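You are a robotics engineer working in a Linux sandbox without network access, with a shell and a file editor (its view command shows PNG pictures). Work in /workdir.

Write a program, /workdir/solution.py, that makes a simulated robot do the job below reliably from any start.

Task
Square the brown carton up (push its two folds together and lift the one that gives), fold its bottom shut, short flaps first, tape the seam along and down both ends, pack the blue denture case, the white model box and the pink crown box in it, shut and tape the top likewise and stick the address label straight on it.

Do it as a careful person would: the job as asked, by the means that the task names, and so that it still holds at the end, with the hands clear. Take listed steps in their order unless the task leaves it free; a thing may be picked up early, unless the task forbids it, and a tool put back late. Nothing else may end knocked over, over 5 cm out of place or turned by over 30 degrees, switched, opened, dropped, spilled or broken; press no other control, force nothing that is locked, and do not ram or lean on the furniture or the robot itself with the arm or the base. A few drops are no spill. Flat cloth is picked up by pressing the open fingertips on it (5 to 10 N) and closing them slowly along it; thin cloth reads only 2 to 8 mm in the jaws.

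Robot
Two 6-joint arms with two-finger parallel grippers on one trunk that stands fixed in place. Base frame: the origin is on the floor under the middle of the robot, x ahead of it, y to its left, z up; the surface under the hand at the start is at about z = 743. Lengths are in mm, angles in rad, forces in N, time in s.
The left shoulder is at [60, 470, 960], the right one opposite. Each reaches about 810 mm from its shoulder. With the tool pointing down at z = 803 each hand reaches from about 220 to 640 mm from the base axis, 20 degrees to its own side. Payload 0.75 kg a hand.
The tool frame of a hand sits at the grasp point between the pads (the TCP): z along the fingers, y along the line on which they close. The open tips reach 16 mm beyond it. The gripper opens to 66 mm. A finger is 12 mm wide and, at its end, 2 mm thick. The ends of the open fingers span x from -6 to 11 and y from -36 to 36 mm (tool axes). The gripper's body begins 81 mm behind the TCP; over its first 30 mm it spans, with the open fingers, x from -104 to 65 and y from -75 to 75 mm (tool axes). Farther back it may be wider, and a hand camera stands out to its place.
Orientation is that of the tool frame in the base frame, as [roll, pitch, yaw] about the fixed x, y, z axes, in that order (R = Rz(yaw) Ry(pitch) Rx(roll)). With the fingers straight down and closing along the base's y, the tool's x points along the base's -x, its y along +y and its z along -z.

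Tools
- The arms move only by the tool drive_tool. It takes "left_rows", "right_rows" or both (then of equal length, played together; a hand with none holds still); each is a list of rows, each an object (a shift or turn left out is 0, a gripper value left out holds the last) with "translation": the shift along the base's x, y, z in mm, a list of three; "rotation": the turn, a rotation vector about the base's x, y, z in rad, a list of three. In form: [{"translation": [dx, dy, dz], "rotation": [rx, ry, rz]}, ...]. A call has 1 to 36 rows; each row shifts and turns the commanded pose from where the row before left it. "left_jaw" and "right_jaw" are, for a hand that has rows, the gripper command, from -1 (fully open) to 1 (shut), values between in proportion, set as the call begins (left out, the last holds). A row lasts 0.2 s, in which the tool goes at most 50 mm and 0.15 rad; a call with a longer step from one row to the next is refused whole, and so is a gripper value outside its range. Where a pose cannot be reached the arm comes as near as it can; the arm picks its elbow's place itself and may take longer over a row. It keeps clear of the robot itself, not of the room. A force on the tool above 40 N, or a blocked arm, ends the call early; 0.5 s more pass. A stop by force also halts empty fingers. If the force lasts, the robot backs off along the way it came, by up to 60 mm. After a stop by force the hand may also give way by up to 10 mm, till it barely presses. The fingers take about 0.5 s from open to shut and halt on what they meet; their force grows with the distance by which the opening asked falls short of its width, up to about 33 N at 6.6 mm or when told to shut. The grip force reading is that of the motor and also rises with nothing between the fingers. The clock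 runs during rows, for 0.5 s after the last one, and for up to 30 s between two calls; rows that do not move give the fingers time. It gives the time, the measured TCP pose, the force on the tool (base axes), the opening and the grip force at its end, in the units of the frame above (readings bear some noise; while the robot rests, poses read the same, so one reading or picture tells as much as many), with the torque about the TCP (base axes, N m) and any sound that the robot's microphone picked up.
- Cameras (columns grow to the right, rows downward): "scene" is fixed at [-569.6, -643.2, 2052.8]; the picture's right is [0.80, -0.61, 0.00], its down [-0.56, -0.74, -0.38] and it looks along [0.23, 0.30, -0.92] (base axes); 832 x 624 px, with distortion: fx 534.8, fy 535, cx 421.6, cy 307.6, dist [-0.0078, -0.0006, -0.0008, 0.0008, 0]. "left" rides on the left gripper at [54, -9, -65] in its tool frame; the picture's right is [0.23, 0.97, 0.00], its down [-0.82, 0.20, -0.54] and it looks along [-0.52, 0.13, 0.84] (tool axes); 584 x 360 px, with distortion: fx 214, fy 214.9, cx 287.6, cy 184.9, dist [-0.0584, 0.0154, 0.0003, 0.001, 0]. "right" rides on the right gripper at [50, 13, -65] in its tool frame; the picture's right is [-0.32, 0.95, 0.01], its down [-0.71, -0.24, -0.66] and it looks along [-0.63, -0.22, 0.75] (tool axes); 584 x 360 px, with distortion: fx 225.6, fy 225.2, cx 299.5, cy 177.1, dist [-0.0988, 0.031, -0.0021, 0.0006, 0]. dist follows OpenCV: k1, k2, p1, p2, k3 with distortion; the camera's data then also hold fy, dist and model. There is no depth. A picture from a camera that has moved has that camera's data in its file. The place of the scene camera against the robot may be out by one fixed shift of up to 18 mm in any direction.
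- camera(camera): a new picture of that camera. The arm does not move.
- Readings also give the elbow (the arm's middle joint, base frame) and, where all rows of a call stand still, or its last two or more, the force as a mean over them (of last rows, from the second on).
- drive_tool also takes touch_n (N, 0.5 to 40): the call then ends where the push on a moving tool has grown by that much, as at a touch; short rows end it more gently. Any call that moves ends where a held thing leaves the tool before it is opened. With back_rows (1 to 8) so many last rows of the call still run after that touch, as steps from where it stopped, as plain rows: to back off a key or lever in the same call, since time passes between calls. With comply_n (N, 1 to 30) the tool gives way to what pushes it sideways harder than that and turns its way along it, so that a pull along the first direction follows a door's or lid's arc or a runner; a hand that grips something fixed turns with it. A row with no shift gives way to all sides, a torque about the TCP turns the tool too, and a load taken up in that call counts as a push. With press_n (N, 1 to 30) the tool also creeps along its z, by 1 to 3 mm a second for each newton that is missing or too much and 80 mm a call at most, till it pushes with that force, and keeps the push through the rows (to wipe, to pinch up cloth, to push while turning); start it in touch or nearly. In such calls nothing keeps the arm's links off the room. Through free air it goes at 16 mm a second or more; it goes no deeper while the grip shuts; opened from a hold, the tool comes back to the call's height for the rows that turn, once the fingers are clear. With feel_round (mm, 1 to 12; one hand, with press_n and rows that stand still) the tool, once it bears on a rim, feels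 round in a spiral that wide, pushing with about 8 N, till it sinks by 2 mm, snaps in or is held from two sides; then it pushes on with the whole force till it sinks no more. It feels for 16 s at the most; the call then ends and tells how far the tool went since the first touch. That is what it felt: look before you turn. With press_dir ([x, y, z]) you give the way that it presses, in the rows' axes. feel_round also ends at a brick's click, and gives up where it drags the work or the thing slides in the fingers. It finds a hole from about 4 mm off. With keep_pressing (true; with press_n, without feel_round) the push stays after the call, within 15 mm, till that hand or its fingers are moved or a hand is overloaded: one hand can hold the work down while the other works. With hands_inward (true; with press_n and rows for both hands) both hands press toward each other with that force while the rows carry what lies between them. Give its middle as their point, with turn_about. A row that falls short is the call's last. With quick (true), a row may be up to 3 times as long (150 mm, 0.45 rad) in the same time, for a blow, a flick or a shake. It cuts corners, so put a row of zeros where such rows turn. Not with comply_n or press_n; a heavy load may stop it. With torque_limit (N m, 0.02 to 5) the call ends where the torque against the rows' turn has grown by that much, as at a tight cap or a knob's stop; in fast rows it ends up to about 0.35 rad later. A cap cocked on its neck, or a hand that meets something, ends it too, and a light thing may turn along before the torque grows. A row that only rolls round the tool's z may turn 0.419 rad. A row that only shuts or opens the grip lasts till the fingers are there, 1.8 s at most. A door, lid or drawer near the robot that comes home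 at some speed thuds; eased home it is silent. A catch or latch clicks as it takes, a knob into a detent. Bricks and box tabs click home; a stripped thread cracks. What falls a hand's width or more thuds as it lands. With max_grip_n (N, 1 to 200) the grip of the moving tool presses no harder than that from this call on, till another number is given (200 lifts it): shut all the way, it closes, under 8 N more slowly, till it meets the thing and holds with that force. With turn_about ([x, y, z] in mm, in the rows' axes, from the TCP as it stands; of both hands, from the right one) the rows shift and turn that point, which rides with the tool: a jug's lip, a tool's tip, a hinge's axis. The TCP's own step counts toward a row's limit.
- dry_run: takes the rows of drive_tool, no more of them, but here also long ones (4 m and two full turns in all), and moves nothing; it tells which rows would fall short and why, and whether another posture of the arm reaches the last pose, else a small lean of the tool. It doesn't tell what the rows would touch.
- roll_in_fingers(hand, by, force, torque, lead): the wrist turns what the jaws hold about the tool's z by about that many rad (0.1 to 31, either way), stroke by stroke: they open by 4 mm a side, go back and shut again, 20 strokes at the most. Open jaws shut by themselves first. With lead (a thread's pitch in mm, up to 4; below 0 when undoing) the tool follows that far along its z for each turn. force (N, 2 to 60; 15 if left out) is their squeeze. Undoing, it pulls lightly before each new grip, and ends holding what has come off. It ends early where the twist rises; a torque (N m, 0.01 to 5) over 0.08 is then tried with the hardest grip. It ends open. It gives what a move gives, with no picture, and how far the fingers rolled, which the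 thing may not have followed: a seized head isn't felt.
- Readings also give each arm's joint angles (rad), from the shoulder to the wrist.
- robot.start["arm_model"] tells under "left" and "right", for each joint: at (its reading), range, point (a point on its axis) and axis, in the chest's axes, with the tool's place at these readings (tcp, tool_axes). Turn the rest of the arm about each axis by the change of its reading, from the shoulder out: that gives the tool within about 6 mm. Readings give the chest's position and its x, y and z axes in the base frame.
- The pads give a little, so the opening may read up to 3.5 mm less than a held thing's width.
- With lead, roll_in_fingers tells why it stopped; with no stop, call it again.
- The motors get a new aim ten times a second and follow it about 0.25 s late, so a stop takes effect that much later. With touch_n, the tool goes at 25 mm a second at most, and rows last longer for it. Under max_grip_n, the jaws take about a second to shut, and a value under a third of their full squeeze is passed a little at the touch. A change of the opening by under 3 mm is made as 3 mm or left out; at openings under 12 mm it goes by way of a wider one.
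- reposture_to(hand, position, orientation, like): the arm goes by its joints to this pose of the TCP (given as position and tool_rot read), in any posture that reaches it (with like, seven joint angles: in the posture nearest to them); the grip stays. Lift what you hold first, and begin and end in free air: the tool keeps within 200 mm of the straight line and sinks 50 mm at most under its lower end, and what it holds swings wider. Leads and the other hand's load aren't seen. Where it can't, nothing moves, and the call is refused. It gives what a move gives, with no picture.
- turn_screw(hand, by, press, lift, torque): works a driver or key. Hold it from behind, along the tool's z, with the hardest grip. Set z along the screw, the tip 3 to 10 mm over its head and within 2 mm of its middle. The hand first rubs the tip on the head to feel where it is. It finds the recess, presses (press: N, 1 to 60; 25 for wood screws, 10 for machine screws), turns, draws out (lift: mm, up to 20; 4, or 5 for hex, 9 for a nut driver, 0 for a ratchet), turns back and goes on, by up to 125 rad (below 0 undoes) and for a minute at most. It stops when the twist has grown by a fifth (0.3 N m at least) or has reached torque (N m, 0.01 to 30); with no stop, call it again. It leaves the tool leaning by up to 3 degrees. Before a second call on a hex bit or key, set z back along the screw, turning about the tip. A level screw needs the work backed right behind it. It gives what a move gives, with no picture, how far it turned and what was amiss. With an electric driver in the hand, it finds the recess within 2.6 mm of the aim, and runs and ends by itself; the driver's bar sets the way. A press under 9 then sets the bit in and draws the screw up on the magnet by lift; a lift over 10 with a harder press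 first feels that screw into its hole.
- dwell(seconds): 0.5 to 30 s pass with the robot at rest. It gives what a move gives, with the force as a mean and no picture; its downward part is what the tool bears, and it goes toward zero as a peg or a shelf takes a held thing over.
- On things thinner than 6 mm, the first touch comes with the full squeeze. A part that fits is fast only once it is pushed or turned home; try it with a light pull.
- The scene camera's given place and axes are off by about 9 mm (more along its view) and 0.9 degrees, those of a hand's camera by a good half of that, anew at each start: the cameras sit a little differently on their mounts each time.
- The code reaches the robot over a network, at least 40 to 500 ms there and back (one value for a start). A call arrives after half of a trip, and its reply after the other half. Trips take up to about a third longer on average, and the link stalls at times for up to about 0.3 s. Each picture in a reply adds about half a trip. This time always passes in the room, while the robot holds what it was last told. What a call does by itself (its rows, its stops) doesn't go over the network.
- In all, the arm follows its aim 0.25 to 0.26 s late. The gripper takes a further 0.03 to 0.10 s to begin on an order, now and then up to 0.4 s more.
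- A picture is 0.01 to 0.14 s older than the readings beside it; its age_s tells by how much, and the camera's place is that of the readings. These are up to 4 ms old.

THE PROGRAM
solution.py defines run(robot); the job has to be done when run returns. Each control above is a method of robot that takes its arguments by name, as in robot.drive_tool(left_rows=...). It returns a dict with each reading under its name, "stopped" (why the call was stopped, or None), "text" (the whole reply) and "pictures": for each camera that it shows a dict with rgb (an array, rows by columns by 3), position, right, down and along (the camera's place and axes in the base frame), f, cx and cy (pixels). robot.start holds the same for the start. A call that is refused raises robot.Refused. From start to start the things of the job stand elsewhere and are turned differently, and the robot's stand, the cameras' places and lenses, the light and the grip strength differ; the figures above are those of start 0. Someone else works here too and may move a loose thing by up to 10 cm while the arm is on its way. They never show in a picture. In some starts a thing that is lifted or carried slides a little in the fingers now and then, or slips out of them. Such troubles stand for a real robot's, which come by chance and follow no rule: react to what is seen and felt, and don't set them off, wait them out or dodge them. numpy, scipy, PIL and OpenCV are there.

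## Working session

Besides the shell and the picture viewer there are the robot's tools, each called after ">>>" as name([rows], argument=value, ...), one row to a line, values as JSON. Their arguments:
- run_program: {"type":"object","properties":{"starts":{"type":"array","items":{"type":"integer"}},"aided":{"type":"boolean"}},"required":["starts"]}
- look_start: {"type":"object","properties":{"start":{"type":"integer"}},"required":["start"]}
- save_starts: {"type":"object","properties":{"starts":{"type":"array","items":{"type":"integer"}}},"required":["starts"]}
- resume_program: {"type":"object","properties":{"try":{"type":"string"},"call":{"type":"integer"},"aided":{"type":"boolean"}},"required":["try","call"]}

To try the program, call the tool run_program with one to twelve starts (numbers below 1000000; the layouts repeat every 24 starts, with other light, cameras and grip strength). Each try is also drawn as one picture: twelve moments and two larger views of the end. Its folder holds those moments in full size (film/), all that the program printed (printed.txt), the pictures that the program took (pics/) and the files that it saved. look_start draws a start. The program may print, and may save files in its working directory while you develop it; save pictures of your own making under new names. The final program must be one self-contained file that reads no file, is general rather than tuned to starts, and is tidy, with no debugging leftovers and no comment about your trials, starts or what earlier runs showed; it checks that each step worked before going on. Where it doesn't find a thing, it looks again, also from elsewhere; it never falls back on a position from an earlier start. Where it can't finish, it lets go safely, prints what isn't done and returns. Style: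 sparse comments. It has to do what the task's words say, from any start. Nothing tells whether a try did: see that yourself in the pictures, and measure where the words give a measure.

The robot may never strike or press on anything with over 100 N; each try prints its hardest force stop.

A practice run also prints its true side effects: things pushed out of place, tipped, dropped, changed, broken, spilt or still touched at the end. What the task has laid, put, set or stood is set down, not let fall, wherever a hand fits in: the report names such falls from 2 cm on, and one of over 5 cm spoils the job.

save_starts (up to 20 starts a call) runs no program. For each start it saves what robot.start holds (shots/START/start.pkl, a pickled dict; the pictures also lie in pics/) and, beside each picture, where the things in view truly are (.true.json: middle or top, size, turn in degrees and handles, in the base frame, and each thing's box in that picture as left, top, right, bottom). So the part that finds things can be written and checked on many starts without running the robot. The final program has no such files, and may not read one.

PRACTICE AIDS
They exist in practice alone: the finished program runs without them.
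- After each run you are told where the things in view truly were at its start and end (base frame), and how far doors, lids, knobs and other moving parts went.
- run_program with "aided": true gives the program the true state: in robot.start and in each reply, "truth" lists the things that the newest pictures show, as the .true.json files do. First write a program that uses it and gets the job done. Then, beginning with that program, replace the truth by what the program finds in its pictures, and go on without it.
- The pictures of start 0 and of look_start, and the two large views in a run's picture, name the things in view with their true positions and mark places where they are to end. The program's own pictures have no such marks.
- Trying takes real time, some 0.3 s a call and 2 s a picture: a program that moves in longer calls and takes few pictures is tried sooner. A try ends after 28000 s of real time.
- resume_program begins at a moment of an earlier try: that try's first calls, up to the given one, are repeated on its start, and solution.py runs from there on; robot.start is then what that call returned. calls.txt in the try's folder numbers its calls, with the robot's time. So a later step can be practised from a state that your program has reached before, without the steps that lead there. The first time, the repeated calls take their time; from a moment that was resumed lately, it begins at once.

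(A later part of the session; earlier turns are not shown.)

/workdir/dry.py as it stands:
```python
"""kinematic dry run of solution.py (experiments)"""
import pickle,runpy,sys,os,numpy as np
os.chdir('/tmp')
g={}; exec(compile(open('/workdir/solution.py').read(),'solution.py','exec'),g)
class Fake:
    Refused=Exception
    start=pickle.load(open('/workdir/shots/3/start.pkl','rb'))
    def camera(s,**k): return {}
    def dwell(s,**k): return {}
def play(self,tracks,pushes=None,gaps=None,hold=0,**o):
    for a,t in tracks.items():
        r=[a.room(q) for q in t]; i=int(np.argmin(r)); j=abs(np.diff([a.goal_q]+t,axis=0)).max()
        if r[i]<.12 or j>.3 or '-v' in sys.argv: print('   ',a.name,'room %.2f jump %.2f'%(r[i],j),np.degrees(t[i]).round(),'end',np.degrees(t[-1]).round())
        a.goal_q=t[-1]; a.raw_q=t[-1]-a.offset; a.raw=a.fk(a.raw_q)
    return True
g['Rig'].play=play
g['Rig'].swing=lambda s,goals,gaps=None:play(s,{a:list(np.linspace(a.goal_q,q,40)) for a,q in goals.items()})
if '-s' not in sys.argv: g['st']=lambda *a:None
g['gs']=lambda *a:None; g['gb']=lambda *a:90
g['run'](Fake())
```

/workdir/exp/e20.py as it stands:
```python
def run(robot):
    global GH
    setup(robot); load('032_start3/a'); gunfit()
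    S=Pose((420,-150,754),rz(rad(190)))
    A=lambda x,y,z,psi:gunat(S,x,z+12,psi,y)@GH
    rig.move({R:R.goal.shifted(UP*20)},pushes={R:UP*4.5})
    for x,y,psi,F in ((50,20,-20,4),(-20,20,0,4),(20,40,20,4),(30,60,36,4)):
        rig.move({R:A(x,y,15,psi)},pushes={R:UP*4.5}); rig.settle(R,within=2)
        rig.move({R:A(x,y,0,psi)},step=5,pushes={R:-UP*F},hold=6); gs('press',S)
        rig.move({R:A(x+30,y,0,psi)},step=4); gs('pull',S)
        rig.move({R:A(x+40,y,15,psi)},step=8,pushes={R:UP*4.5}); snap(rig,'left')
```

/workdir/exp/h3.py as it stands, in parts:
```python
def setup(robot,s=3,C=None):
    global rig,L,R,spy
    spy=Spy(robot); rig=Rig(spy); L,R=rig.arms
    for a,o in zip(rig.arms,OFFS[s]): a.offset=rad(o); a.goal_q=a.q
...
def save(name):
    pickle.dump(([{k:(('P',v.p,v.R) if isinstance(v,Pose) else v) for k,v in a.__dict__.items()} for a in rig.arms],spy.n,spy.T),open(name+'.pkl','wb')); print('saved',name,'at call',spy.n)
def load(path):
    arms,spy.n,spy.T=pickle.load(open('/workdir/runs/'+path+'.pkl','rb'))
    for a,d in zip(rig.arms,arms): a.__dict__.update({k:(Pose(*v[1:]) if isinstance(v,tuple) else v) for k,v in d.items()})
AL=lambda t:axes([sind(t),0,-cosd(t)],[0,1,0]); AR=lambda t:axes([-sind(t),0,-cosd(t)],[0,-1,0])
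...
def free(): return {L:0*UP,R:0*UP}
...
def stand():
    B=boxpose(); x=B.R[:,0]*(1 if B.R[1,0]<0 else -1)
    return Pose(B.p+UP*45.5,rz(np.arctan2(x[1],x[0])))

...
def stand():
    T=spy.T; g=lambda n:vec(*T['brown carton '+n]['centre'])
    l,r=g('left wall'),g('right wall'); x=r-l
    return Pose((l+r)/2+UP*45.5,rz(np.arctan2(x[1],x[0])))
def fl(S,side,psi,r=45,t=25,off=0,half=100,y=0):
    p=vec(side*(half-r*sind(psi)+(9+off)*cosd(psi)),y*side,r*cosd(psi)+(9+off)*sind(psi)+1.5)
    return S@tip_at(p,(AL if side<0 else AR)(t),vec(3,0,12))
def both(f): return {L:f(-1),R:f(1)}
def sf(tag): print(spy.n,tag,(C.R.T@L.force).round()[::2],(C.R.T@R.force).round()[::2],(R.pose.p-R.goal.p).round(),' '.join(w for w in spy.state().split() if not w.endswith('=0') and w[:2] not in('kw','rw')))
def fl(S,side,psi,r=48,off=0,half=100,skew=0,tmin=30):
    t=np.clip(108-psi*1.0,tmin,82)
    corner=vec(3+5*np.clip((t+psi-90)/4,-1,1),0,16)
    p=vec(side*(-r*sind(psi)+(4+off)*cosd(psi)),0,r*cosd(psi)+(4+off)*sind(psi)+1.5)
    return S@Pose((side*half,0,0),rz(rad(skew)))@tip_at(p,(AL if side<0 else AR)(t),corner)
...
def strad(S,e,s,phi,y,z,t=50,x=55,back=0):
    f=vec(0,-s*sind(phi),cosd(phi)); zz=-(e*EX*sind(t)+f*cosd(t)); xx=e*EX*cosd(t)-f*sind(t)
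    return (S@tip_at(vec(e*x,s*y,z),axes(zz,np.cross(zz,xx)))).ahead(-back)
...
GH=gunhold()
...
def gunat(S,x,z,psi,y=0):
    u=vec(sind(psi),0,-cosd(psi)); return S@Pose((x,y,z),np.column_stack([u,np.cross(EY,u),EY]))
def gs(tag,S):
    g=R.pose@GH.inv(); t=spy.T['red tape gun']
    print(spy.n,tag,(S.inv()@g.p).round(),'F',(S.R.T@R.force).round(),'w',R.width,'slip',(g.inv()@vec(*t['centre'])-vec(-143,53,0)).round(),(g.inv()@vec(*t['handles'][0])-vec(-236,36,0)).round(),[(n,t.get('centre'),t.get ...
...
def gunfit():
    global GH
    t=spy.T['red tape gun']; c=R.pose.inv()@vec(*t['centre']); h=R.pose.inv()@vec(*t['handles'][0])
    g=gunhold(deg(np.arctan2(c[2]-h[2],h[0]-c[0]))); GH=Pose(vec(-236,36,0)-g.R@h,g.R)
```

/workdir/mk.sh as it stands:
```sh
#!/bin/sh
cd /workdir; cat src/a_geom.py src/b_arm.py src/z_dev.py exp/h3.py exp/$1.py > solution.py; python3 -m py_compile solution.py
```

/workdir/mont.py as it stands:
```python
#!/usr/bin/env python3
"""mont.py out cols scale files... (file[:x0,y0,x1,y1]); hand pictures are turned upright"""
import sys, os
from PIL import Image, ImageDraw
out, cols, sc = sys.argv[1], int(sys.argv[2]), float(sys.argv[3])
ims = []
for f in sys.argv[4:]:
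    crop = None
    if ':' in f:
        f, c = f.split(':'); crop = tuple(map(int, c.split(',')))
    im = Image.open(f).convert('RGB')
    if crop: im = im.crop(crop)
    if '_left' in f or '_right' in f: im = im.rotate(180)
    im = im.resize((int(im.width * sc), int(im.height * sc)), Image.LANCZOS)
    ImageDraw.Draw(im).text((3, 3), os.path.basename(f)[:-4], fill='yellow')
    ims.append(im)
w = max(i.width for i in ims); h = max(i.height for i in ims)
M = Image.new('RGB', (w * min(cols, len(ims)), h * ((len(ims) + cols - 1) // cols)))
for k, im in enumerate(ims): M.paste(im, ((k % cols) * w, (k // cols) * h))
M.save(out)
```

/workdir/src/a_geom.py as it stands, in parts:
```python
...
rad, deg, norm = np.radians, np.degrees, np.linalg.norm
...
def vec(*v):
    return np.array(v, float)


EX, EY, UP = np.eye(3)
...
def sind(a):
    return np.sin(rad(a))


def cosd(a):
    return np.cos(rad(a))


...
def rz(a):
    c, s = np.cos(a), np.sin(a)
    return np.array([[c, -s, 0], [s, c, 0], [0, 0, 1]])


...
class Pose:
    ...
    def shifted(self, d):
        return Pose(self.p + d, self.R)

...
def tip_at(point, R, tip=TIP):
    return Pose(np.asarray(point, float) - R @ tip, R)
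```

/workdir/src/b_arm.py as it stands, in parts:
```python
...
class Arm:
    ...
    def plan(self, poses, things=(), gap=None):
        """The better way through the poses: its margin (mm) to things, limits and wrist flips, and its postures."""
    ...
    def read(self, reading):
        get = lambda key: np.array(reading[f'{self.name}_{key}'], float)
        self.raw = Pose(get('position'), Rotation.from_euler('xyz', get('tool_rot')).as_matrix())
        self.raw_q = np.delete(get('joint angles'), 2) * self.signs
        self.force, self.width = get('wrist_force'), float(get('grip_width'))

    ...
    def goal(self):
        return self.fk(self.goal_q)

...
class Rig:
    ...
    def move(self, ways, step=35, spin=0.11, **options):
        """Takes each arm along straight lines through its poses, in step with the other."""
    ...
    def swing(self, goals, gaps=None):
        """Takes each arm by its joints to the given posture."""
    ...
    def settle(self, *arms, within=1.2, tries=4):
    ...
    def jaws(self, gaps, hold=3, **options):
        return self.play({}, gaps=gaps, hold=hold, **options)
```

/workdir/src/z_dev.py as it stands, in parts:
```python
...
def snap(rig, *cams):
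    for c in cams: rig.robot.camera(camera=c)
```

>>> resume_program(try="032_start3", call=26, aided=true)

```text
start 3: the program crashed; ended at 46 s after 6 calls; force stops 0; side effects: wj carton left is still touched; wj gun is still touched; picture: runs/033_start3/film.png
truly, at the start (base frame, mm): brown carton middle [384.0, -32.0, 743.0], turned -72.0 degrees; blue denture case middle [373.0, 136.0, 761.0], turned 132.0 degrees; brown carton inside top [347.0, -44.0, 815.0], turned -72.0 degrees; white model box middle [559.0, 181.0, 765.0], turned -59.0 degrees; pink crown box middle [458.0, 172.0, 754.0], turned 147.0 degrees; address label middle [696.0, 163.0, 816.0], turned -87.0 degrees; brown carton back bottom flap middle [351.0, -190.0, 752.0], turned to 0.0 degrees (shut 90.0, open 0.0); brown carton front bottom flap middle [307.0, -57.0, 743.0], turned to 0.0 degrees (shut 90.0, open 0.0); brown carton left bottom flap middle [301.0, -28.0, 749.0], turned to 0.0 degrees (shut 90.0, open 0.0); brown carton back wall middle [428.0, -164.0, 752.0], turned to 178.0 degrees (shut 90.0, open 0.0); brown carton left wall middle [375.0, -3.0, 749.0], turned to 2.0 degrees (shut 90.0, open 0.0); brown carton right bottom flap middle [365.0, -217.0, 745.0], turned to -0.0 degrees (shut 90.0, open 0.0); brown carton left top flap middle [448.0, 21.0, 749.0], turned to 0.0 degrees (shut 90.0, open 0.0); brown carton right wall middle [438.0, -193.0, 745.0], turned to 2.0 degrees (shut 90.0, open 0.0); brown carton back top flap middle [506.0, -139.0, 752.0], turned to 0.0 degrees (shut 90.0, open 0.0); brown carton front top flap middle [461.0, -6.0, 743.0], turned to 0.0 degrees (shut 90.0, open 0.0)
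truly, at the end (base frame, mm): blue denture case middle [373.0, 136.0, 761.0], turned 132.0 degrees; brown carton inside top [347.0, -45.0, 815.0], turned -72.0 degrees; white model box middle [559.0, 181.0, 765.0], turned -59.0 degrees; address label middle [696.0, 163.0, 816.0], turned -87.0 degrees; brown carton left wall middle [375.0, -4.0, 749.0], turned to 2.0 degrees (shut 90.0, open 0.0); brown carton front top flap middle [462.0, -7.0, 743.0], turned to 0.0 degrees (shut 90.0, open 0.0); brown carton left top flap middle [449.0, 20.0, 749.0], turned to 0.0 degrees (shut 90.0, open 0.0); brown carton left bottom flap middle [302.0, -29.0, 749.0], turned to 0.0 degrees (shut 90.0, open 0.0); brown carton front bottom flap middle [308.0, -59.0, 743.0], turned to 0.0 degrees (shut 90.0, open 0.0); red tape gun middle [394.0, -173.0, 929.0], turned 35.0 degrees; brown carton back wall middle [429.0, -166.0, 752.0], turned to 178.0 degrees (shut 90.0, open 0.0); brown carton back top flap middle [506.0, -140.0, 752.0], turned to 0.0 degrees (shut 90.0, open 0.0); brown carton right wall middle [439.0, -194.0, 745.0], turned to 2.0 degrees (shut 90.0, open 0.0); brown carton right top flap middle [512.0, -170.0, 745.0], turned to -0.0 degrees (shut 90.0, open 0.0); brown carton back bottom flap middle [352.0, -191.0, 752.0], turned to 0.0 degrees (shut 90.0, open 0.0); brown carton right bottom flap middle [365.0, -219.0, 745.0], turned to -0.0 degrees (shut 90.0, open 0.0)
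truly, parts that move: brown carton back bottom flap turns from 90 (shut) to 0 (open) degrees: 0 at the start, 0 to 0 on the way, 0 at the end; brown carton front bottom flap turns from 90 (shut) to 0 (open) degrees: 0 at the start, 0 to 0 on the way, 0 at the end; brown carton left bottom flap turns from 90 (shut) to 0 (open) degrees: 0 at the start, 0 to 0 on the way, 0 at the end; brown carton back wall turns from 90 (shut) to 0 (open) degrees: 178 at the start, 178 to 178 on the way, 178 at the end; brown carton left wall turns from 90 (shut) to 0 (open) degrees: 2 at the start, 2 to 2 on the way, 2 at the end; brown carton right bottom flap turns from 90 (shut) to 0 (open) degrees: -0 at the start, -0 to -0 on the way, -0 at the end; brown carton left top flap turns from 90 (shut) to 0 (open) degrees: 0 at the start, 0 to 0 on the way, 0 at the end; brown carton right wall turns from 90 (shut) to 0 (open) degrees: 2 at the start, 2 to 2 on the way, 2 at the end
29 press [-19.   3.  -3.] F [-1. -1.  8.] w 22.8 slip [-2. 13.  1.] [0. 2. 1.] []
30 pull [12.  4. -3.] F [-6. -1.  3.] w 22.8 slip [-2. 13.  1.] [0. 3. 2.] []
Traceback (most recent call last):
  File "solution.py", line 522, in run
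    rig.move({R:A(x,y,15,psi)},pushes={R:UP*4.5}); rig.settle(R,within=2)
    ~~~~~~~~^^^^^^^^^^^^^^^^^^^^^^^^^^^^^^^^^^^^^
  File "solution.py", line 318, in move
    raise Failed(f'the {arm.name} arm does not reach {b.p.round()} {deg(q).round()}')
<run_path>.Failed: the right arm does not reach [ 307. -197.  943.] [ 59. -13. 142. -84.  22. 189.]
```

```bash
cd /workdir; ./mont.py v/a.png 3 1.0 $(ls runs/033_start3/pics/*.png | tail -5) runs/033_start3/film/11*
```

```text
(no output)
```

View /workdir/v/a.png

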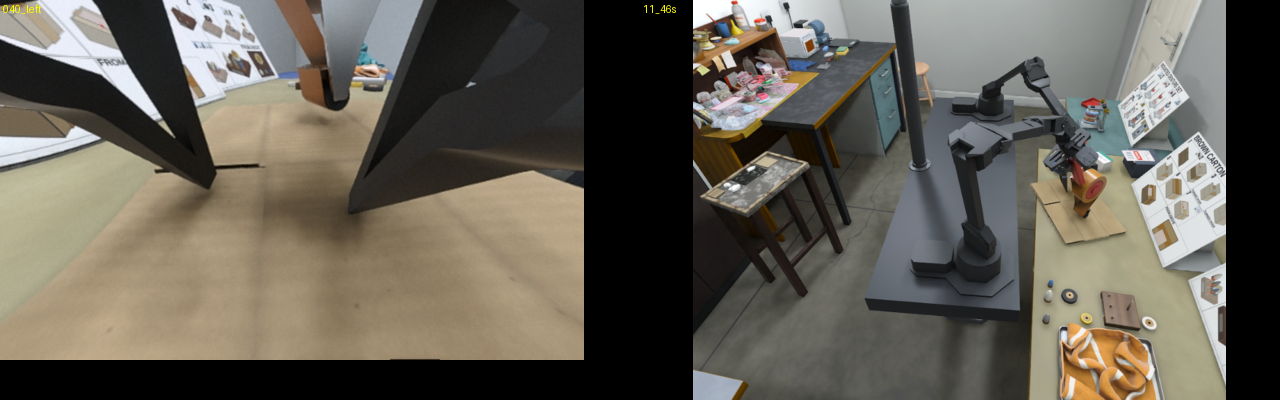

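```bash
cd /workdir; sed -i 's/rz(rad(215))/rz(rad(190))/; s/((-30,0,-30,14),(-70,-20,-58,4),/(/; s/(40,60,25,4))/(20,40,20,4),(30,60,36,4))/' exp/e20.py; ./mk.sh e20; grep "for x" exp/e20.py; python3 dry.py
```

```text
    for x,y,psi,F in ((50,20,-20,4),(-20,20,0,4),(20,40,20,4),(30,60,36,4)):
    right room 0.35 jump 0.39 [ 38.  40.  35.  -3. 107. 117.] end [ 38.  40.  35.  -3. 107. 117.]Traceback (most recent call last):
  File "/workdir/dry.py", line 20, in <module>
    g['run'](Fake())
    ~~~~~~~~^^^^^^^^
  File "solution.py", line 522, in run
    rig.move({R:A(x,y,15,psi)},pushes={R:UP*4.5}); rig.settle(R,within=2)
    ~~~~~~~~^^^^^^^^^^^^^^^^^^^^^^^^^^^^^^^^^^^^^
  File "solution.py", line 318, in move
    raise Failed(f'the {arm.name} arm does not reach {b.p.round()} {deg(q).round()}')
Failed: the right arm does not reach [ 523. -166. 1000.] [ 36.  55.   9.   1. 126. 116.]
```

```bash
cd /workdir; cat > exp/e20.py <<'E'
def run(robot):
    global GH
    setup(robot); load('032_start3/a'); gunfit()
    S=Pose((400,-200,754),rz(rad(-30)))
    A=lambda x,y,z,psi:gunat(S,x,z+12,psi,y)@GH
    rig.move({R:[R.goal.shifted(UP*30),gunat(Pose((400,-280,800),rz(rad(230))),0,0,0)@GH,A(30,-60,40,0)]},pushes={R:UP*4.5})
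    for x,y,psi,F in ((-60,-10,-20,3),(0,0,0,3),(0,0,20,3),(10,0,36,2)):
        rig.move({R:A(x,y,15,psi)},pushes={R:UP*4.5}); rig.settle(R,within=2)
        rig.move({R:A(x,y,0,psi)},step=5,pushes={R:-UP*F},hold=6); gs('press',S)
        rig.move({R:A(x+30,y,0,psi)},step=4); gs('pull',S)
        rig.move({R:A(x+40,y,15,psi)},step=8,pushes={R:UP*4.5}); snap(rig,'left')
E
./mk.sh e20; python3 dry.py
```

```text
(no output)
```

>>> resume_program(try="032_start3", call=26, aided=true)

```text
start 3: the program ran to its end; ended at 76 s after 23 calls; force stops 0; side effects: wj carton left is still touched; wj gun is still touched; picture: runs/034_start3/film.png
truly, at the start (base frame, mm): brown carton middle [384.0, -32.0, 743.0], turned -72.0 degrees; blue denture case middle [373.0, 136.0, 761.0], turned 132.0 degrees; brown carton inside top [347.0, -44.0, 815.0], turned -72.0 degrees; white model box middle [559.0, 181.0, 765.0], turned -59.0 degrees; pink crown box middle [458.0, 172.0, 754.0], turned 147.0 degrees; address label middle [696.0, 163.0, 816.0], turned -87.0 degrees; brown carton back bottom flap middle [351.0, -190.0, 752.0], turned to 0.0 degrees (shut 90.0, open 0.0); brown carton front bottom flap middle [307.0, -57.0, 743.0], turned to 0.0 degrees (shut 90.0, open 0.0); brown carton left bottom flap middle [301.0, -28.0, 749.0], turned to 0.0 degrees (shut 90.0, open 0.0); brown carton back wall middle [428.0, -164.0, 752.0], turned to 178.0 degrees (shut 90.0, open 0.0); brown carton left wall middle [375.0, -3.0, 749.0], turned to 2.0 degrees (shut 90.0, open 0.0); brown carton right bottom flap middle [365.0, -217.0, 745.0], turned to -0.0 degrees (shut 90.0, open 0.0); brown carton left top flap middle [448.0, 21.0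, 749.0], turned to 0.0 degrees (shut 90.0, open 0.0); brown carton right wall middle [438.0, -193.0, 745.0], turned to 2.0 degrees (shut 90.0, open 0.0); brown carton back top flap middle [506.0, -139.0, 752.0], turned to 0.0 degrees (shut 90.0, open 0.0); brown carton front top flap middle [461.0, -6.0, 743.0], turned to 0.0 degrees (shut 90.0, open 0.0)
truly, at the end (base frame, mm): blue denture case middle [373.0, 136.0, 761.0], turned 132.0 degrees; brown carton inside top [348.0, -46.0, 815.0], turned -72.0 degrees; white model box middle [559.0, 181.0, 765.0], turned -59.0 degrees; address label middle [696.0, 163.0, 816.0], turned -87.0 degrees; brown carton left wall middle [376.0, -5.0, 749.0], turned to 2.0 degrees (shut 90.0, open 0.0); brown carton front top flap middle [462.0, -8.0, 743.0], turned to 0.0 degrees (shut 90.0, open 0.0); brown carton left top flap middle [449.0, 20.0, 749.0], turned to 0.0 degrees (shut 90.0, open 0.0); brown carton left bottom flap middle [302.0, -29.0, 749.0], turned to 0.0 degrees (shut 90.0, open 0.0); brown carton front bottom flap middle [308.0, -59.0, 743.0], turned to 0.0 degrees (shut 90.0, open 0.0); red tape gun middle [337.0, -154.0, 864.0], turned -30.0 degrees; brown carton back wall middle [429.0, -166.0, 752.0], turned to 178.0 degrees (shut 90.0, open 0.0); brown carton back top flap middle [506.0, -140.0, 752.0], turned to 0.0 degrees (shut 90.0, open 0.0); brown carton right wall middle [439.0, -195.0, 745.0], turned to 2.0 degrees (shut 90.0, open 0.0); brown carton right top flap middle [512.0, -170.0, 745.0], turned to -0.0 degrees (shut 90.0, open 0.0); brown carton back bottom flap middle [352.0, -192.0, 751.0], turned to 0.5 degrees (shut 90.0, open 0.0); brown carton right bottom flap middle [365.0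, -219.0, 745.0], turned to -0.1 degrees (shut 90.0, open 0.0)
truly, parts that move: brown carton back bottom flap turns from 90 (shut) to 0 (open) degrees: 0 at the start, 0 to 0.6 on the way, 0.5 at the end; brown carton front bottom flap turns from 90 (shut) to 0 (open) degrees: 0 at the start, 0 to 0 on the way, 0 at the end; brown carton left bottom flap turns from 90 (shut) to 0 (open) degrees: 0 at the start, 0 to 0 on the way, 0 at the end; brown carton back wall turns from 90 (shut) to 0 (open) degrees: 178 at the start, 178 to 178 on the way, 178 at the end; brown carton left wall turns from 90 (shut) to 0 (open) degrees: 2 at the start, 2 to 2 on the way, 2 at the end; brown carton right bottom flap turns from 90 (shut) to 0 (open) degrees: -0 at the start, -0.1 to -0 on the way, -0.1 at the end; brown carton left top flap turns from 90 (shut) to 0 (open) degrees: 0 at the start, 0 to 0 on the way, 0 at the end; brown carton right wall turns from 90 (shut) to 0 (open) degrees: 2 at the start, 2 to 2 on the way, 2 at the end
29 press [-61. -13.  10.] F [2. 2. 7.] w 21.8 slip [1. 1. 9.] [1. 1. 9.] []
30 pull [-36. -10.  10.] F [-6. -7.  1.] w 21.8 slip [1. 2. 9.] [ 1.  1. 10.] []
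34 press [ 2. -2. 10.] F [2. 2. 9.] w 21.8 slip [0. 2. 9.] [ 0.  2. 10.] []
35 pull [27. -1. 11.] F [-3. -6.  0.] w 21.8 slip [0. 1. 9.] [ 0.  2. 10.] []
40 press [ 6. -3. 11.] F [-1.  0.  4.] w 21.8 slip [-0.  2.  8.] [-0.  2.  8.] []
41 pull [36. -3. 10.] F [-0.  6.  1.] w 21.8 slip [-0.  2. 10.] [-1.  3.  9.] []
46 press [18. -4. 12.] F [-0. -0.  3.] w 21.8 slip [-0.  2.  9.] [-2.  3.  8.] []
47 pull [44. -3. 12.] F [-2.  7. -1.] w 21.8 slip [-1.  2.  9.] [-2.  3.  9.] []
```

```bash
cd /workdir; cat > last.sh <<'E'
#!/bin/sh
# last.sh n cols scale [film frames]: montage of the newest run's last n pictures
cd /workdir; D=$(ls -d runs/*/ | tail -1); n=$1; c=$2; s=$3; shift 3
./mont.py v/a.png $c $s $(ls $D/pics/*.png | tail -$n) $(for f in "$@"; do ls $D/film/$f*; done)
E
chmod +x last.sh; ./last.sh 4 3 1 09 11
```

```text
(no output)
```

View /workdir/v/a.png

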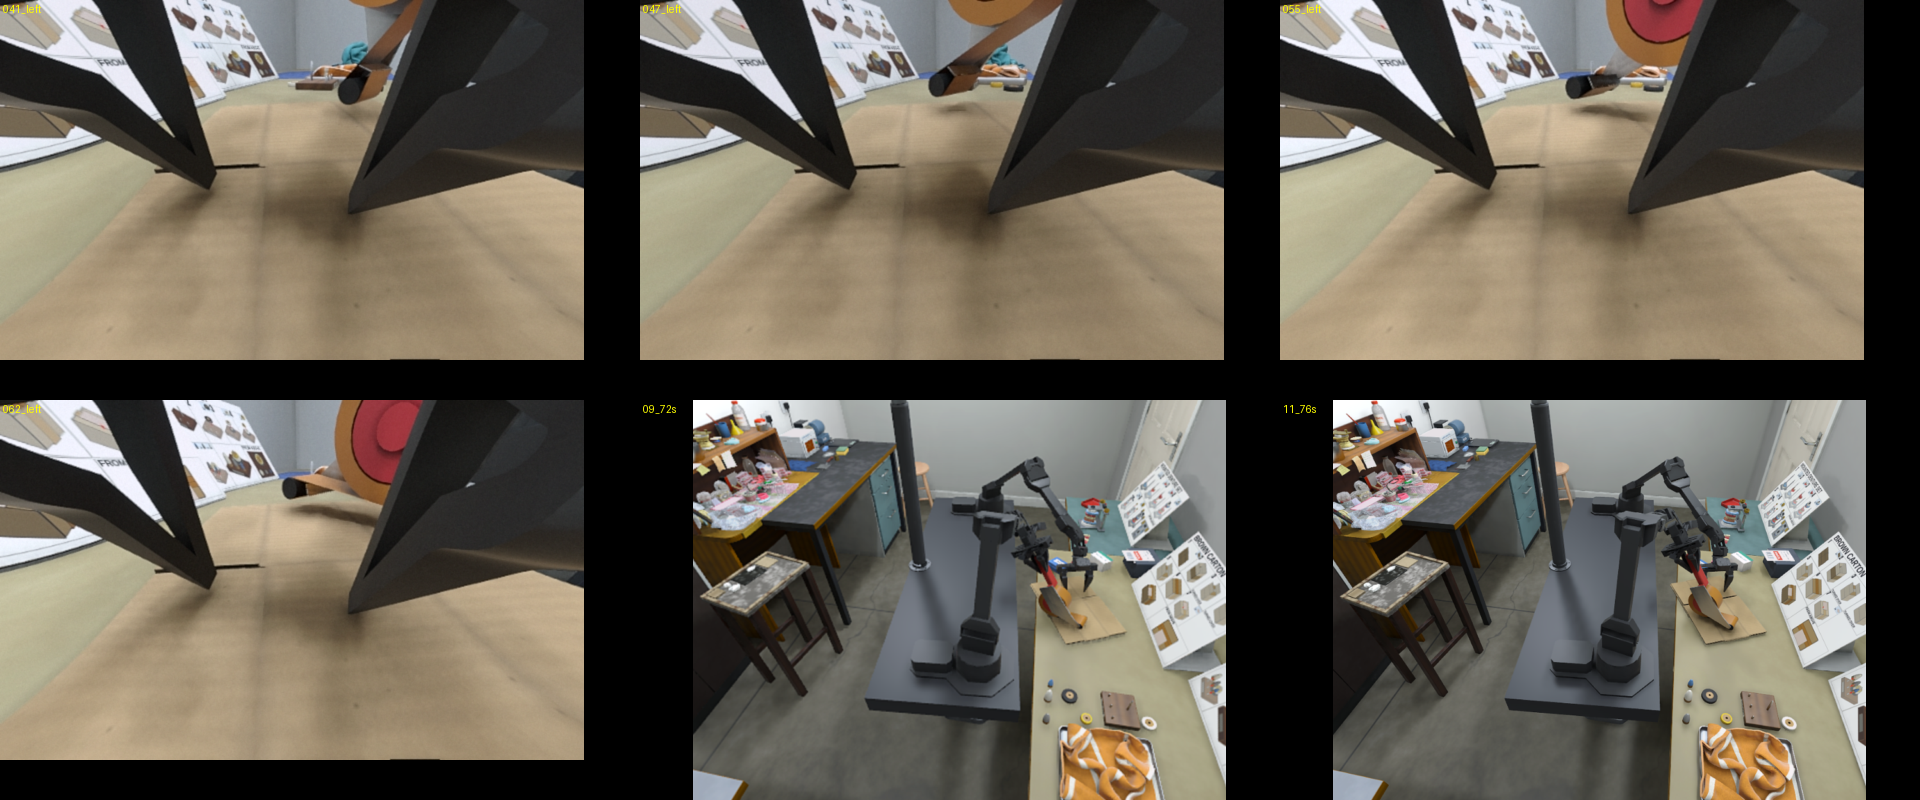

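```bash
cd /workdir
cat >> exp/h3.py <<'E'
def sp(S,e,s,psi,r=45,off=0,t=40,x=0,gap=14):
    y=72-r*sind(psi)+(2+off)*cosd(psi)+(gap/2+2)*min(1,2.5*cosd(psi)); z=r*cosd(psi)+(2+off)*sind(psi)
    return S@tip_at(vec(e*x,s*y,z),(AL if e<0 else AR)(t),vec(8,0,16))
E
cat > exp/e21.py <<'E'
def run(robot):
    setup(robot); load('029_start3/b')
    S=stand(); print(S.p,deg(S.yaw)); k=1
    rig.move({R:R.goal.shifted(UP*60)})
    A=lambda psi,off=0,up=0:both(lambda e:sp(S,e,k*e,psi,off=off,x=5).shifted(UP*up))
    rig.swing({a:a.plan([A(10,25,70)[a],A(10)[a],A(90)[a]])[1][0] for a in (L,R)},gaps={L:14,R:14})
    rig.move(A(10,20)); rig.settle(L,R); sf('by')
    for psi in (20,35,50,70,90):
        n=lambda e:S.R@vec(0,-k*e*cosd(psi),-sind(psi))*2
        rig.move(A(psi),step=6,pushes=both(n)); sf(psi)
    S=stand(); print(S.p,deg(S.yaw)); save('a')
    rig.move(A(90,0,90),pushes=free(),gaps={L:66,R:66},step=15,hold=5); sf('off'); snap(rig,'left'); save('b')
E
./mk.sh e21; python3 dry.py | grep -v '|'  | cut -c1-100 | grep -v C=
```

```text
[417.5 -65.  903.5] -82.38677823403337
103 by [-1. -1.] [ 0. -2.] [0. 0. 0.] 
103 20 [-1. -1.] [ 0. -2.] [ 0. -0. -0.] 
103 35 [-1. -1.] [ 0. -2.] [ 0. -0.  0.] 
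103 50 [-1. -1.] [ 0. -2.] [-0.  0.  0.] 
103 70 [-1. -1.] [ 0. -2.] [0. 0. 0.] 
103 90 [-1. -1.] [ 0. -2.] [-0.  0. -0.] 
[417.5 -65.  903.5] -82.38677823403337
saved a at call 103
103 off [-1. -1.] [ 0. -2.] [0. 0. 0.] 
saved b at call 104
```

>>> resume_program(try="029_start3", call=103, aided=true)

```text
start 3: the program ran to its end; ended at 221 s after 16 calls; force stops 1, the hardest at 40 N; side effects: none; picture: runs/035_start3/film.png
truly, at the start (base frame, mm): brown carton middle [384.0, -32.0, 743.0], turned -72.0 degrees; blue denture case middle [373.0, 136.0, 761.0], turned 132.0 degrees; brown carton inside top [347.0, -44.0, 815.0], turned -72.0 degrees; white model box middle [559.0, 181.0, 765.0], turned -59.0 degrees; pink crown box middle [458.0, 172.0, 754.0], turned 147.0 degrees; address label middle [696.0, 163.0, 816.0], turned -87.0 degrees; brown carton back bottom flap middle [351.0, -190.0, 752.0], turned to 0.0 degrees (shut 90.0, open 0.0); brown carton front bottom flap middle [307.0, -57.0, 743.0], turned to 0.0 degrees (shut 90.0, open 0.0); brown carton left bottom flap middle [301.0, -28.0, 749.0], turned to 0.0 degrees (shut 90.0, open 0.0); brown carton back wall middle [428.0, -164.0, 752.0], turned to 178.0 degrees (shut 90.0, open 0.0); brown carton left wall middle [375.0, -3.0, 749.0], turned to 2.0 degrees (shut 90.0, open 0.0); brown carton right bottom flap middle [365.0, -217.0, 745.0], turned to -0.0 degrees (shut 90.0, open 0.0); brown carton left top flap middle [448.0, 21.0, 749.0], turned to 0.0 degrees (shut 90.0, open 0.0); brown carton right wall middle [438.0, -193.0, 745.0], turned to 2.0 degrees (shut 90.0, open 0.0); brown carton back top flap middle [506.0, -139.0, 752.0], turned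 to 0.0 degrees (shut 90.0, open 0.0); brown carton front top flap middle [461.0, -6.0, 743.0], turned to 0.0 degrees (shut 90.0, open 0.0)
truly, at the end (base frame, mm): brown carton middle [406.0, -99.0, 892.0], turned -92.0 degrees; blue denture case middle [381.0, 145.0, 761.0], turned 136.0 degrees; white model box middle [559.0, 181.0, 765.0], turned -59.0 degrees; pink crown box middle [458.0, 172.0, 754.0], turned 147.0 degrees; address label middle [696.0, 163.0, 816.0], turned -87.0 degrees; brown carton front bottom flap middle [487.0, -102.0, 891.0], turned to 12.2 degrees (shut 90.0, open 0.0); brown carton front top flap middle [325.0, -96.0, 886.0], turned to 0.9 degrees (shut 90.0, open 0.0); brown carton right bottom flap middle [459.0, -168.0, 825.0], turned to 76.1 degrees (shut 90.0, open 0.0); brown carton right wall middle [408.0, -201.0, 821.0], turned to 89.9 degrees (shut 90.0, open 0.0); brown carton left bottom flap middle [464.0, -34.0, 825.0], turned to 76.1 degrees (shut 90.0, open 0.0); brown carton right top flap middle [331.0, -198.0, 815.0], turned to 0.2 degrees (shut 90.0, open 0.0); brown carton back bottom flap middle [497.0, -102.0, 763.0], turned to 12.2 degrees (shut 90.0, open 0.0); brown carton left wall middle [415.0, 3.0, 821.0], turned to 89.9 degrees (shut 90.0, open 0.0); brown carton back wall middle [417.0, -99.0, 749.0], turned to 90.1 degrees (shut 90.0, open 0.0); brown carton back top flap middle [336.0, -96.0, 744.0], turned to 2.2 degrees (shut 90.0, open 0.0); carton leaflet middle [752.0, -158.0, 874.0], turned -92.0 degrees
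truly, parts that move: brown carton back bottom flap turns from 90 (shut) to 0 (open) degrees: 0 at the start, -1.4 to 32.2 on the way, 12.2 at the end; brown carton front bottom flap turns from 90 (shut) to 0 (open) degrees: 0 at the start, -1.5 to 31.2 on the way, 12.2 at the end; brown carton left bottom flap turns from 90 (shut) to 0 (open) degrees: 0 at the start, 0 to 93.4 on the way, 76.1 at the end; brown carton back wall turns from 90 (shut) to 0 (open) degrees: 178 at the start, 87.4 to 178 on the way, 90.1 at the end; brown carton left wall turns from 90 (shut) to 0 (open) degrees: 2 at the start, 2 to 92.6 on the way, 89.9 at the end; brown carton right bottom flap turns from 90 (shut) to 0 (open) degrees: -0 at the start, -0 to 99.5 on the way, 76.1 at the end; brown carton left top flap turns from 90 (shut) to 0 (open) degrees: 0 at the start, 0 to 0 on the way, 0 at the end; brown carton right wall turns from 90 (shut) to 0 (open) degrees: 2 at the start, 2 to 92.6 on the way, 89.9 at the end
[417.5 -65.  903.5] -82.38677823403337
112 by [ 5. -1.] [-1.  2.] [ 1. -1. -1.] C=[346, -74, 858] y-82 t90 fb=12 kb=12 lb=76 lw=89 rb=76
113 20 [-15.   3.] [1. 2.] [ 12. -11.   1.] C=[343, -76, 858] y-87 t90 fb=13 ft=1 kb=13 lb=76 lw=89 rb=76
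114 35 [-17.   6.] [3. 4.] [ 21. -18.   7.] C=[344, -79, 858] y-90 t90 fb=13 ft=2 kb=13 lb=76 lw=89 rb=76
115 50 [-20.  11.] [5. 8.] [ 30. -23.  15.] C=[344, -81, 858] y-92 t90 fb=13 ft=2 kb=13 lb=77 lw=89 rb=77
116 70 [-25.  18.] [ 6. 14.] [ 40. -28.  29.] C=[345, -83, 858] y-93 t90 fb=14 ft=2 kb=14 lb=77 lw=89 rb=77
   #117 stopped in row 4 (left hand): the force on the tool passed its limit at 40 N (the readings are from after the stop); the commanded pose is now the measured one
117 90 [1. 1.] [ 2. -1.] [-0.  0. -0.] C=[347, -84, 858] y-96 t90 fb=14 ft=1 kb=14 lb=78 lw=89 rb=78
[418.5 -91.5 903.5] -95.9061411137705
saved a at call 117
   #118 stopped in row 9 (right hand): the arm was blocked (hand on something outside); the commanded pose is now the measured one
118 off [-10.  -4.] [-0. -0.] [-0.  0.  0.] C=[285, -92, 928] y-108 t131 fb=12 kb=12 lb=76 lw=89 rb=77
saved b at call 119
```

```bash
cd /workdir; sed -i "s/^g\['gs'\]=lambda \*a:None;/g['gs']=g['sf']=lambda *a:None;/" dry.py; ./last.sh 1 3 1 06 11
```

```text
(no output)
```

View /workdir/v/a.png

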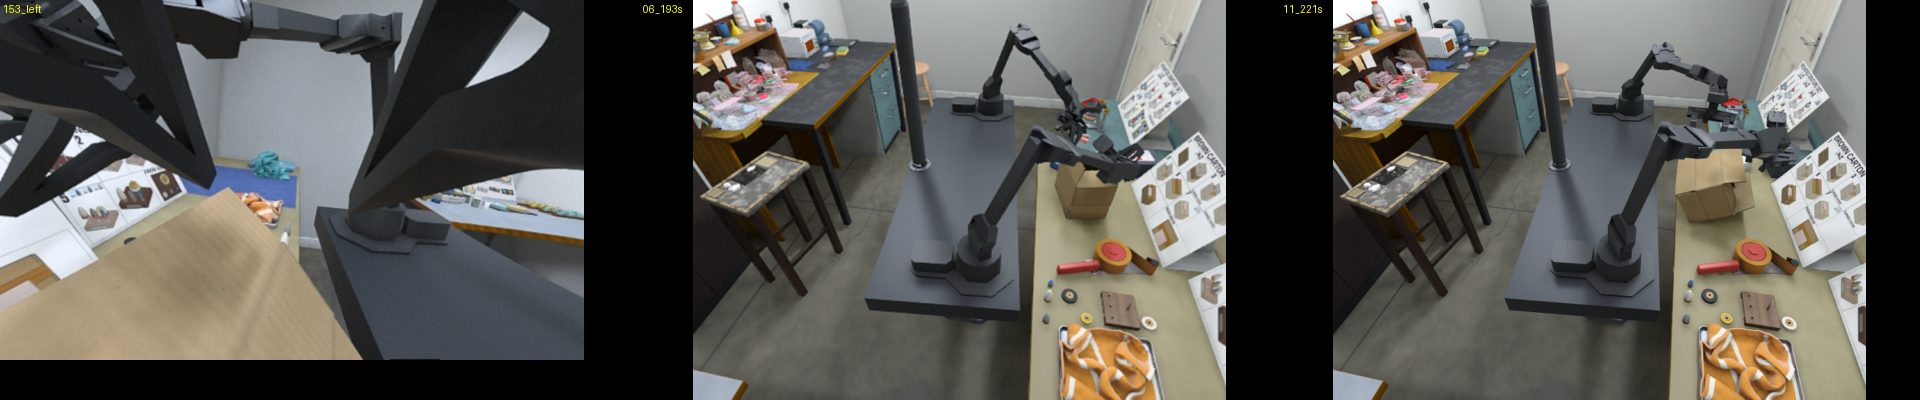

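```bash
cd /workdir
cat >> exp/h3.py <<'E'
def shut(S):
    ys={-1:15,1:53}
    F=lambda psi,off=0,tmin=30:both(lambda e:fl(S@Pose((0,ys[e],0)),e,psi,off=off,tmin=tmin if e<0 else 45))
    n=lambda psi,f:both(lambda e:S.R@vec(-e*cosd(psi),0,-sind(psi))*f)
    P=lambda phi,back=0:strad(S,1,1,phi,72-2*sind(phi),2*cosd(phi),t=45,x=56,back=back)
    N=lambda psi,off=0,up=0:sp(S,-1,-1,psi,off=off,x=25,t=28).shifted(UP*up)
    K=lambda psi,off=0,up=0:sp(S,1,1,psi,off=off,x=25,t=35).shifted(UP*up)
    later={L:[N(0,20,60),N(0),N(90)],R:[P(0),P(25),P(50),P(50,70),K(20,20,60),K(20),K(90)]}
    rig.swing({a:a.plan([F(0,25)[a].shifted(UP*70)]+[F(p)[a] for p in range(0,91,15)]+later[a])[1][0] for a in (L,R)},gaps={L:62,R:66})
    rig.move(F(0,20)); rig.settle(L,R); rig.move(F(0),step=6); sf('touch')
    for psi in (25,50,70,90):
        rig.move(F(psi),step=6,spin=.08,pushes=n(psi,2))
    sf('short')
    rig.move({R:P(0)},step=8,gaps={R:20},pushes={R:-UP*1.5}); rig.jaws({R:0},max_grip_n=15); sf('pinch')
    rig.move({R:P(25)},spin=.07); sf(25); rig.move({R:P(50)},spin=.07); sf(50)
    rig.move({L:[L.goal.shifted(UP*90),N(0,20,50)]},gaps={L:14},pushes={L:0*UP}); rig.move({L:N(0,15)}); sf('by')
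    for psi in (30,60,90):
        rig.move({L:N(psi)},step=7,pushes={L:S.R@vec(0,cosd(psi),-sind(psi))*(1.5 if psi<90 else 8)}); sf(psi)
    rig.jaws({R:16},hold=2); rig.move({R:[P(50,70),K(20,20,60)]},pushes={R:0*UP}); sf('out')
    rig.move({R:K(20,15)})
    for psi in (40,65,90):
        rig.move({R:K(psi)},step=7,pushes={R:S.R@vec(0,-cosd(psi),-sind(psi))*(1.5 if psi<90 else 6)}); sf(psi)
E
cat > exp/e22.py <<'E'
def run(robot):
    setup(robot); load('024_start3/a')
    S=stand(); print(S.p,deg(S.yaw))
    shut(S); save('a')
    S=stand(); print(S.p,deg(S.yaw))
    rig.move({a:a.goal.shifted(UP*90) for a in (L,R)},pushes=free(),step=15,hold=5); sf('off'); rig.jaws({L:66,R:66}); snap(rig,'left'); save('b')
E
./mk.sh e22; python3 dry.py
```

```text
[420.  -64.5 903.5] -69.3453956238801
    right room 0.03 jump 0.02 [  10.   44.   64. -103. -102.  115.] end [  11.   44.   62. -100.  -97.   73.]
    left room 0.38 jump 0.32 [ -44.   22.  114. -139.   40.  152.] end [-46.  21. 101. -84.  20.  97.]
    left room 0.74 jump 0.33 [-49.  27.  82. -21.  36.  33.] end [-49.  27.  82. -21.  36.  33.]Traceback (most recent call last):
  File "/workdir/dry.py", line 20, in <module>
    g['run'](Fake())
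    ~~~~~~~~^^^^^^^^
  File "solution.py", line 543, in run
    shut(S); save('a')
    ~~~~^^^
  File "solution.py", line 536, in shut
    rig.jaws({R:16},hold=2); rig.move({R:[P(50,70),K(20,20,60)]},pushes={R:0*UP}); sf('out')
                             ~~~~~~~~^^^^^^^^^^^^^^^^^^^^^^^^^^^^^^^^^^^^^^^^^^^^
  File "solution.py", line 318, in move
    raise Failed(f'the {arm.name} arm does not reach {b.p.round()} {deg(q).round()}')
Failed: the right arm does not reach [ 510.  -60. 1031.] [  32.   60.    5. -144. -105.  114.]
```

```bash
cd /workdir; python3 - <<'E'
s=open('exp/h3.py').read()
s=s.replace("def sp(S,e,s,psi,r=45,off=0,t=40,x=0,gap=14):","def sp(S,e,s,psi,r=45,off=0,t=40,x=0,gap=14,az=0):")
s=s.replace("return S@tip_at(vec(e*x,s*y,z),(AL if e<0 else AR)(t),vec(8,0,16))","return S@tip_at(vec(e*x,s*y,z),rz(rad(-e*az))@(AL if e<0 else AR)(t),vec(8,0,16))")
s=s.replace("sp(S,1,1,psi,off=off,x=25,t=35)","sp(S,1,1,psi,off=off,x=25,t=28,az=50)")
open('exp/h3.py','w').write(s)
E
./mk.sh e22; python3 dry.py -v
```

```text
[420.  -64.5 903.5] -69.3453956238801
    left room 0.48 jump 0.05 [ -39.    8.  123. -133.   42.  146.] end [ -39.    8.  123. -133.   42.  146.]
    right room 0.03 jump 0.02 [  10.   44.   64. -103. -102.  115.] end [  11.   44.   62. -100.  -97.   73.]
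    left room 0.27 jump 0.08 [ -40.   19.  125. -142.   52.  158.] end [ -40.   19.  125. -142.   52.  158.]
    right room 0.13 jump 0.06 [  11.   46.   63. -101.  -96.   70.] end [  12.   50.   65. -101.  -95.   64.]
    left room 0.27 jump 0.02 [ -40.   20.  124. -142.   51.  158.] end [ -42.   21.  121. -143.   50.  158.]
    right room 0.16 jump 0.01 [  12.   50.   65. -101.  -94.   64.] end [  14.   49.   66. -100.  -93.   64.]
    left room 0.29 jump 0.02 [ -42.   22.  119. -143.   49.  157.] end [ -43.   23.  116. -143.   46.  156.]
    right room 0.20 jump 0.01 [  14.   49.   67. -100.  -92.   64.] end [ 16.  48.  67. -99. -91.  64.]
    left room 0.38 jump 0.32 [ -44.   22.  114. -139.   40.  152.] end [-46.  21. 101. -84.  20.  97.]
    right room 0.26 jump 0.07 [  17.   47.   67. -103.  -89.   66.] end [  22.   42.   64. -121.  -81.   77.]
    left room 0.74 jump 0.33 [-49.  27.  82. -21.  36.  33.] end [-49.  27.  82. -21.  36.  33.]
    right room 0.41 jump 0.05 [  22.   42.   64. -123.  -80.   78.] end [  26.   41.   61. -134.  -78.   85.]
    left room 0.64 jump 0.06 [-50.  33.  73. -13.  47.  26.] end [-50.  33.  73. -13.  47.  26.]
    right room 0.46 jump 0.01 [  26.   41.   62. -134.  -77.   84.] end [  26.   42.   63. -133.  -76.   84.]
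    right room 0.40 jump 0.05 [  25.   47.   55. -134.  -78.   85.] end [  25.   47.   55. -134.  -78.   85.]
    right room 0.44 jump 0.09 [  25.   45.   59. -133.  -74.   81.] end [  26.   34.   82. -122.  -53.   52.]
    right room 0.64 jump 0.15 [  26.   33.   85. -118.  -50.   47.] end [ 27.  30.  99. -88. -40.   2.]
    left room 0.66 jump 0.09 [-64.  32.  56.  -3.  64.   6.] end [-64.  32.  56.  -3.  64.   6.]
    left room 0.64 jump 0.08 [-64.  33.  64.  -3.  55.   7.] end [-64.  33.  64.  -3.  55.   7.]
    left room 0.62 jump 0.01 [-60.  34.  63.  -6.  55.  12.] end [-60.  34.  63.  -6.  55.  12.]
    left room 0.60 jump 0.01 [-58.  35.  64.  -7.  54.  14.] end [-58.  35.  64.  -7.  54.  14.]
    left room 0.57 jump 0.01 [-56.  37.  65.  -8.  51.  17.] end [-56.  37.  65.  -8.  51.  17.]
    right room 0.12 jump 0.28 [  39.   36.   47. -170.  -71.  158.] end [  39.   36.   47. -170.  -71.  158.]
    right room 0.13 jump 0.14 [  39.   35.   55. -169.  -65.  156.] end [  39.   34.   61. -169.  -59.  155.]
    right room 0.14 jump 0.04 [  40.   33.   64. -168.  -57.  155.] end [  41.   29.   73. -168.  -52.  155.]
    right room 0.15 jump 0.03 [  41.   28.   75. -168.  -51.  155.] end [  41.   27.   79. -168.  -48.  154.]
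    right room 0.16 jump 0.03 [  41.   27.   80. -168.  -47.  154.] end [  42.   26.   85. -167.  -44.  154.]
saved a at call 50
[420.  -64.5 903.5] -69.3453956238801
    left room 0.58 jump 0.06 [-56.  37.  63.  -8.  53.  17.] end [-56.  36.  51.  -7.  67.  15.]
    right room 0.12 jump 0.05 [  42.   22.   73. -170.  -59.  158.] end [  42.   22.   73. -170.  -59.  158.]
saved b at call 51
```

```bash
cd /workdir; sed -i 's/,P(50,70),K(20,20,60),K(20),K(90)\]}/]}/' exp/h3.py; ./mk.sh e22; python3 dry.py
```

```text
[420.  -64.5 903.5] -69.3453956238801
    right room 0.03 jump 0.02 [  10.   44.   64. -103. -102.  115.] end [  11.   44.   62. -100.  -97.   73.]
    left room 0.38 jump 0.32 [ -44.   22.  114. -139.   40.  152.] end [-46.  21. 101. -84.  20.  97.]
    left room 0.74 jump 0.33 [-49.  27.  82. -21.  36.  33.] end [-49.  27.  82. -21.  36.  33.]
saved a at call 50
[420.  -64.5 903.5] -69.3453956238801
saved b at call 51
```

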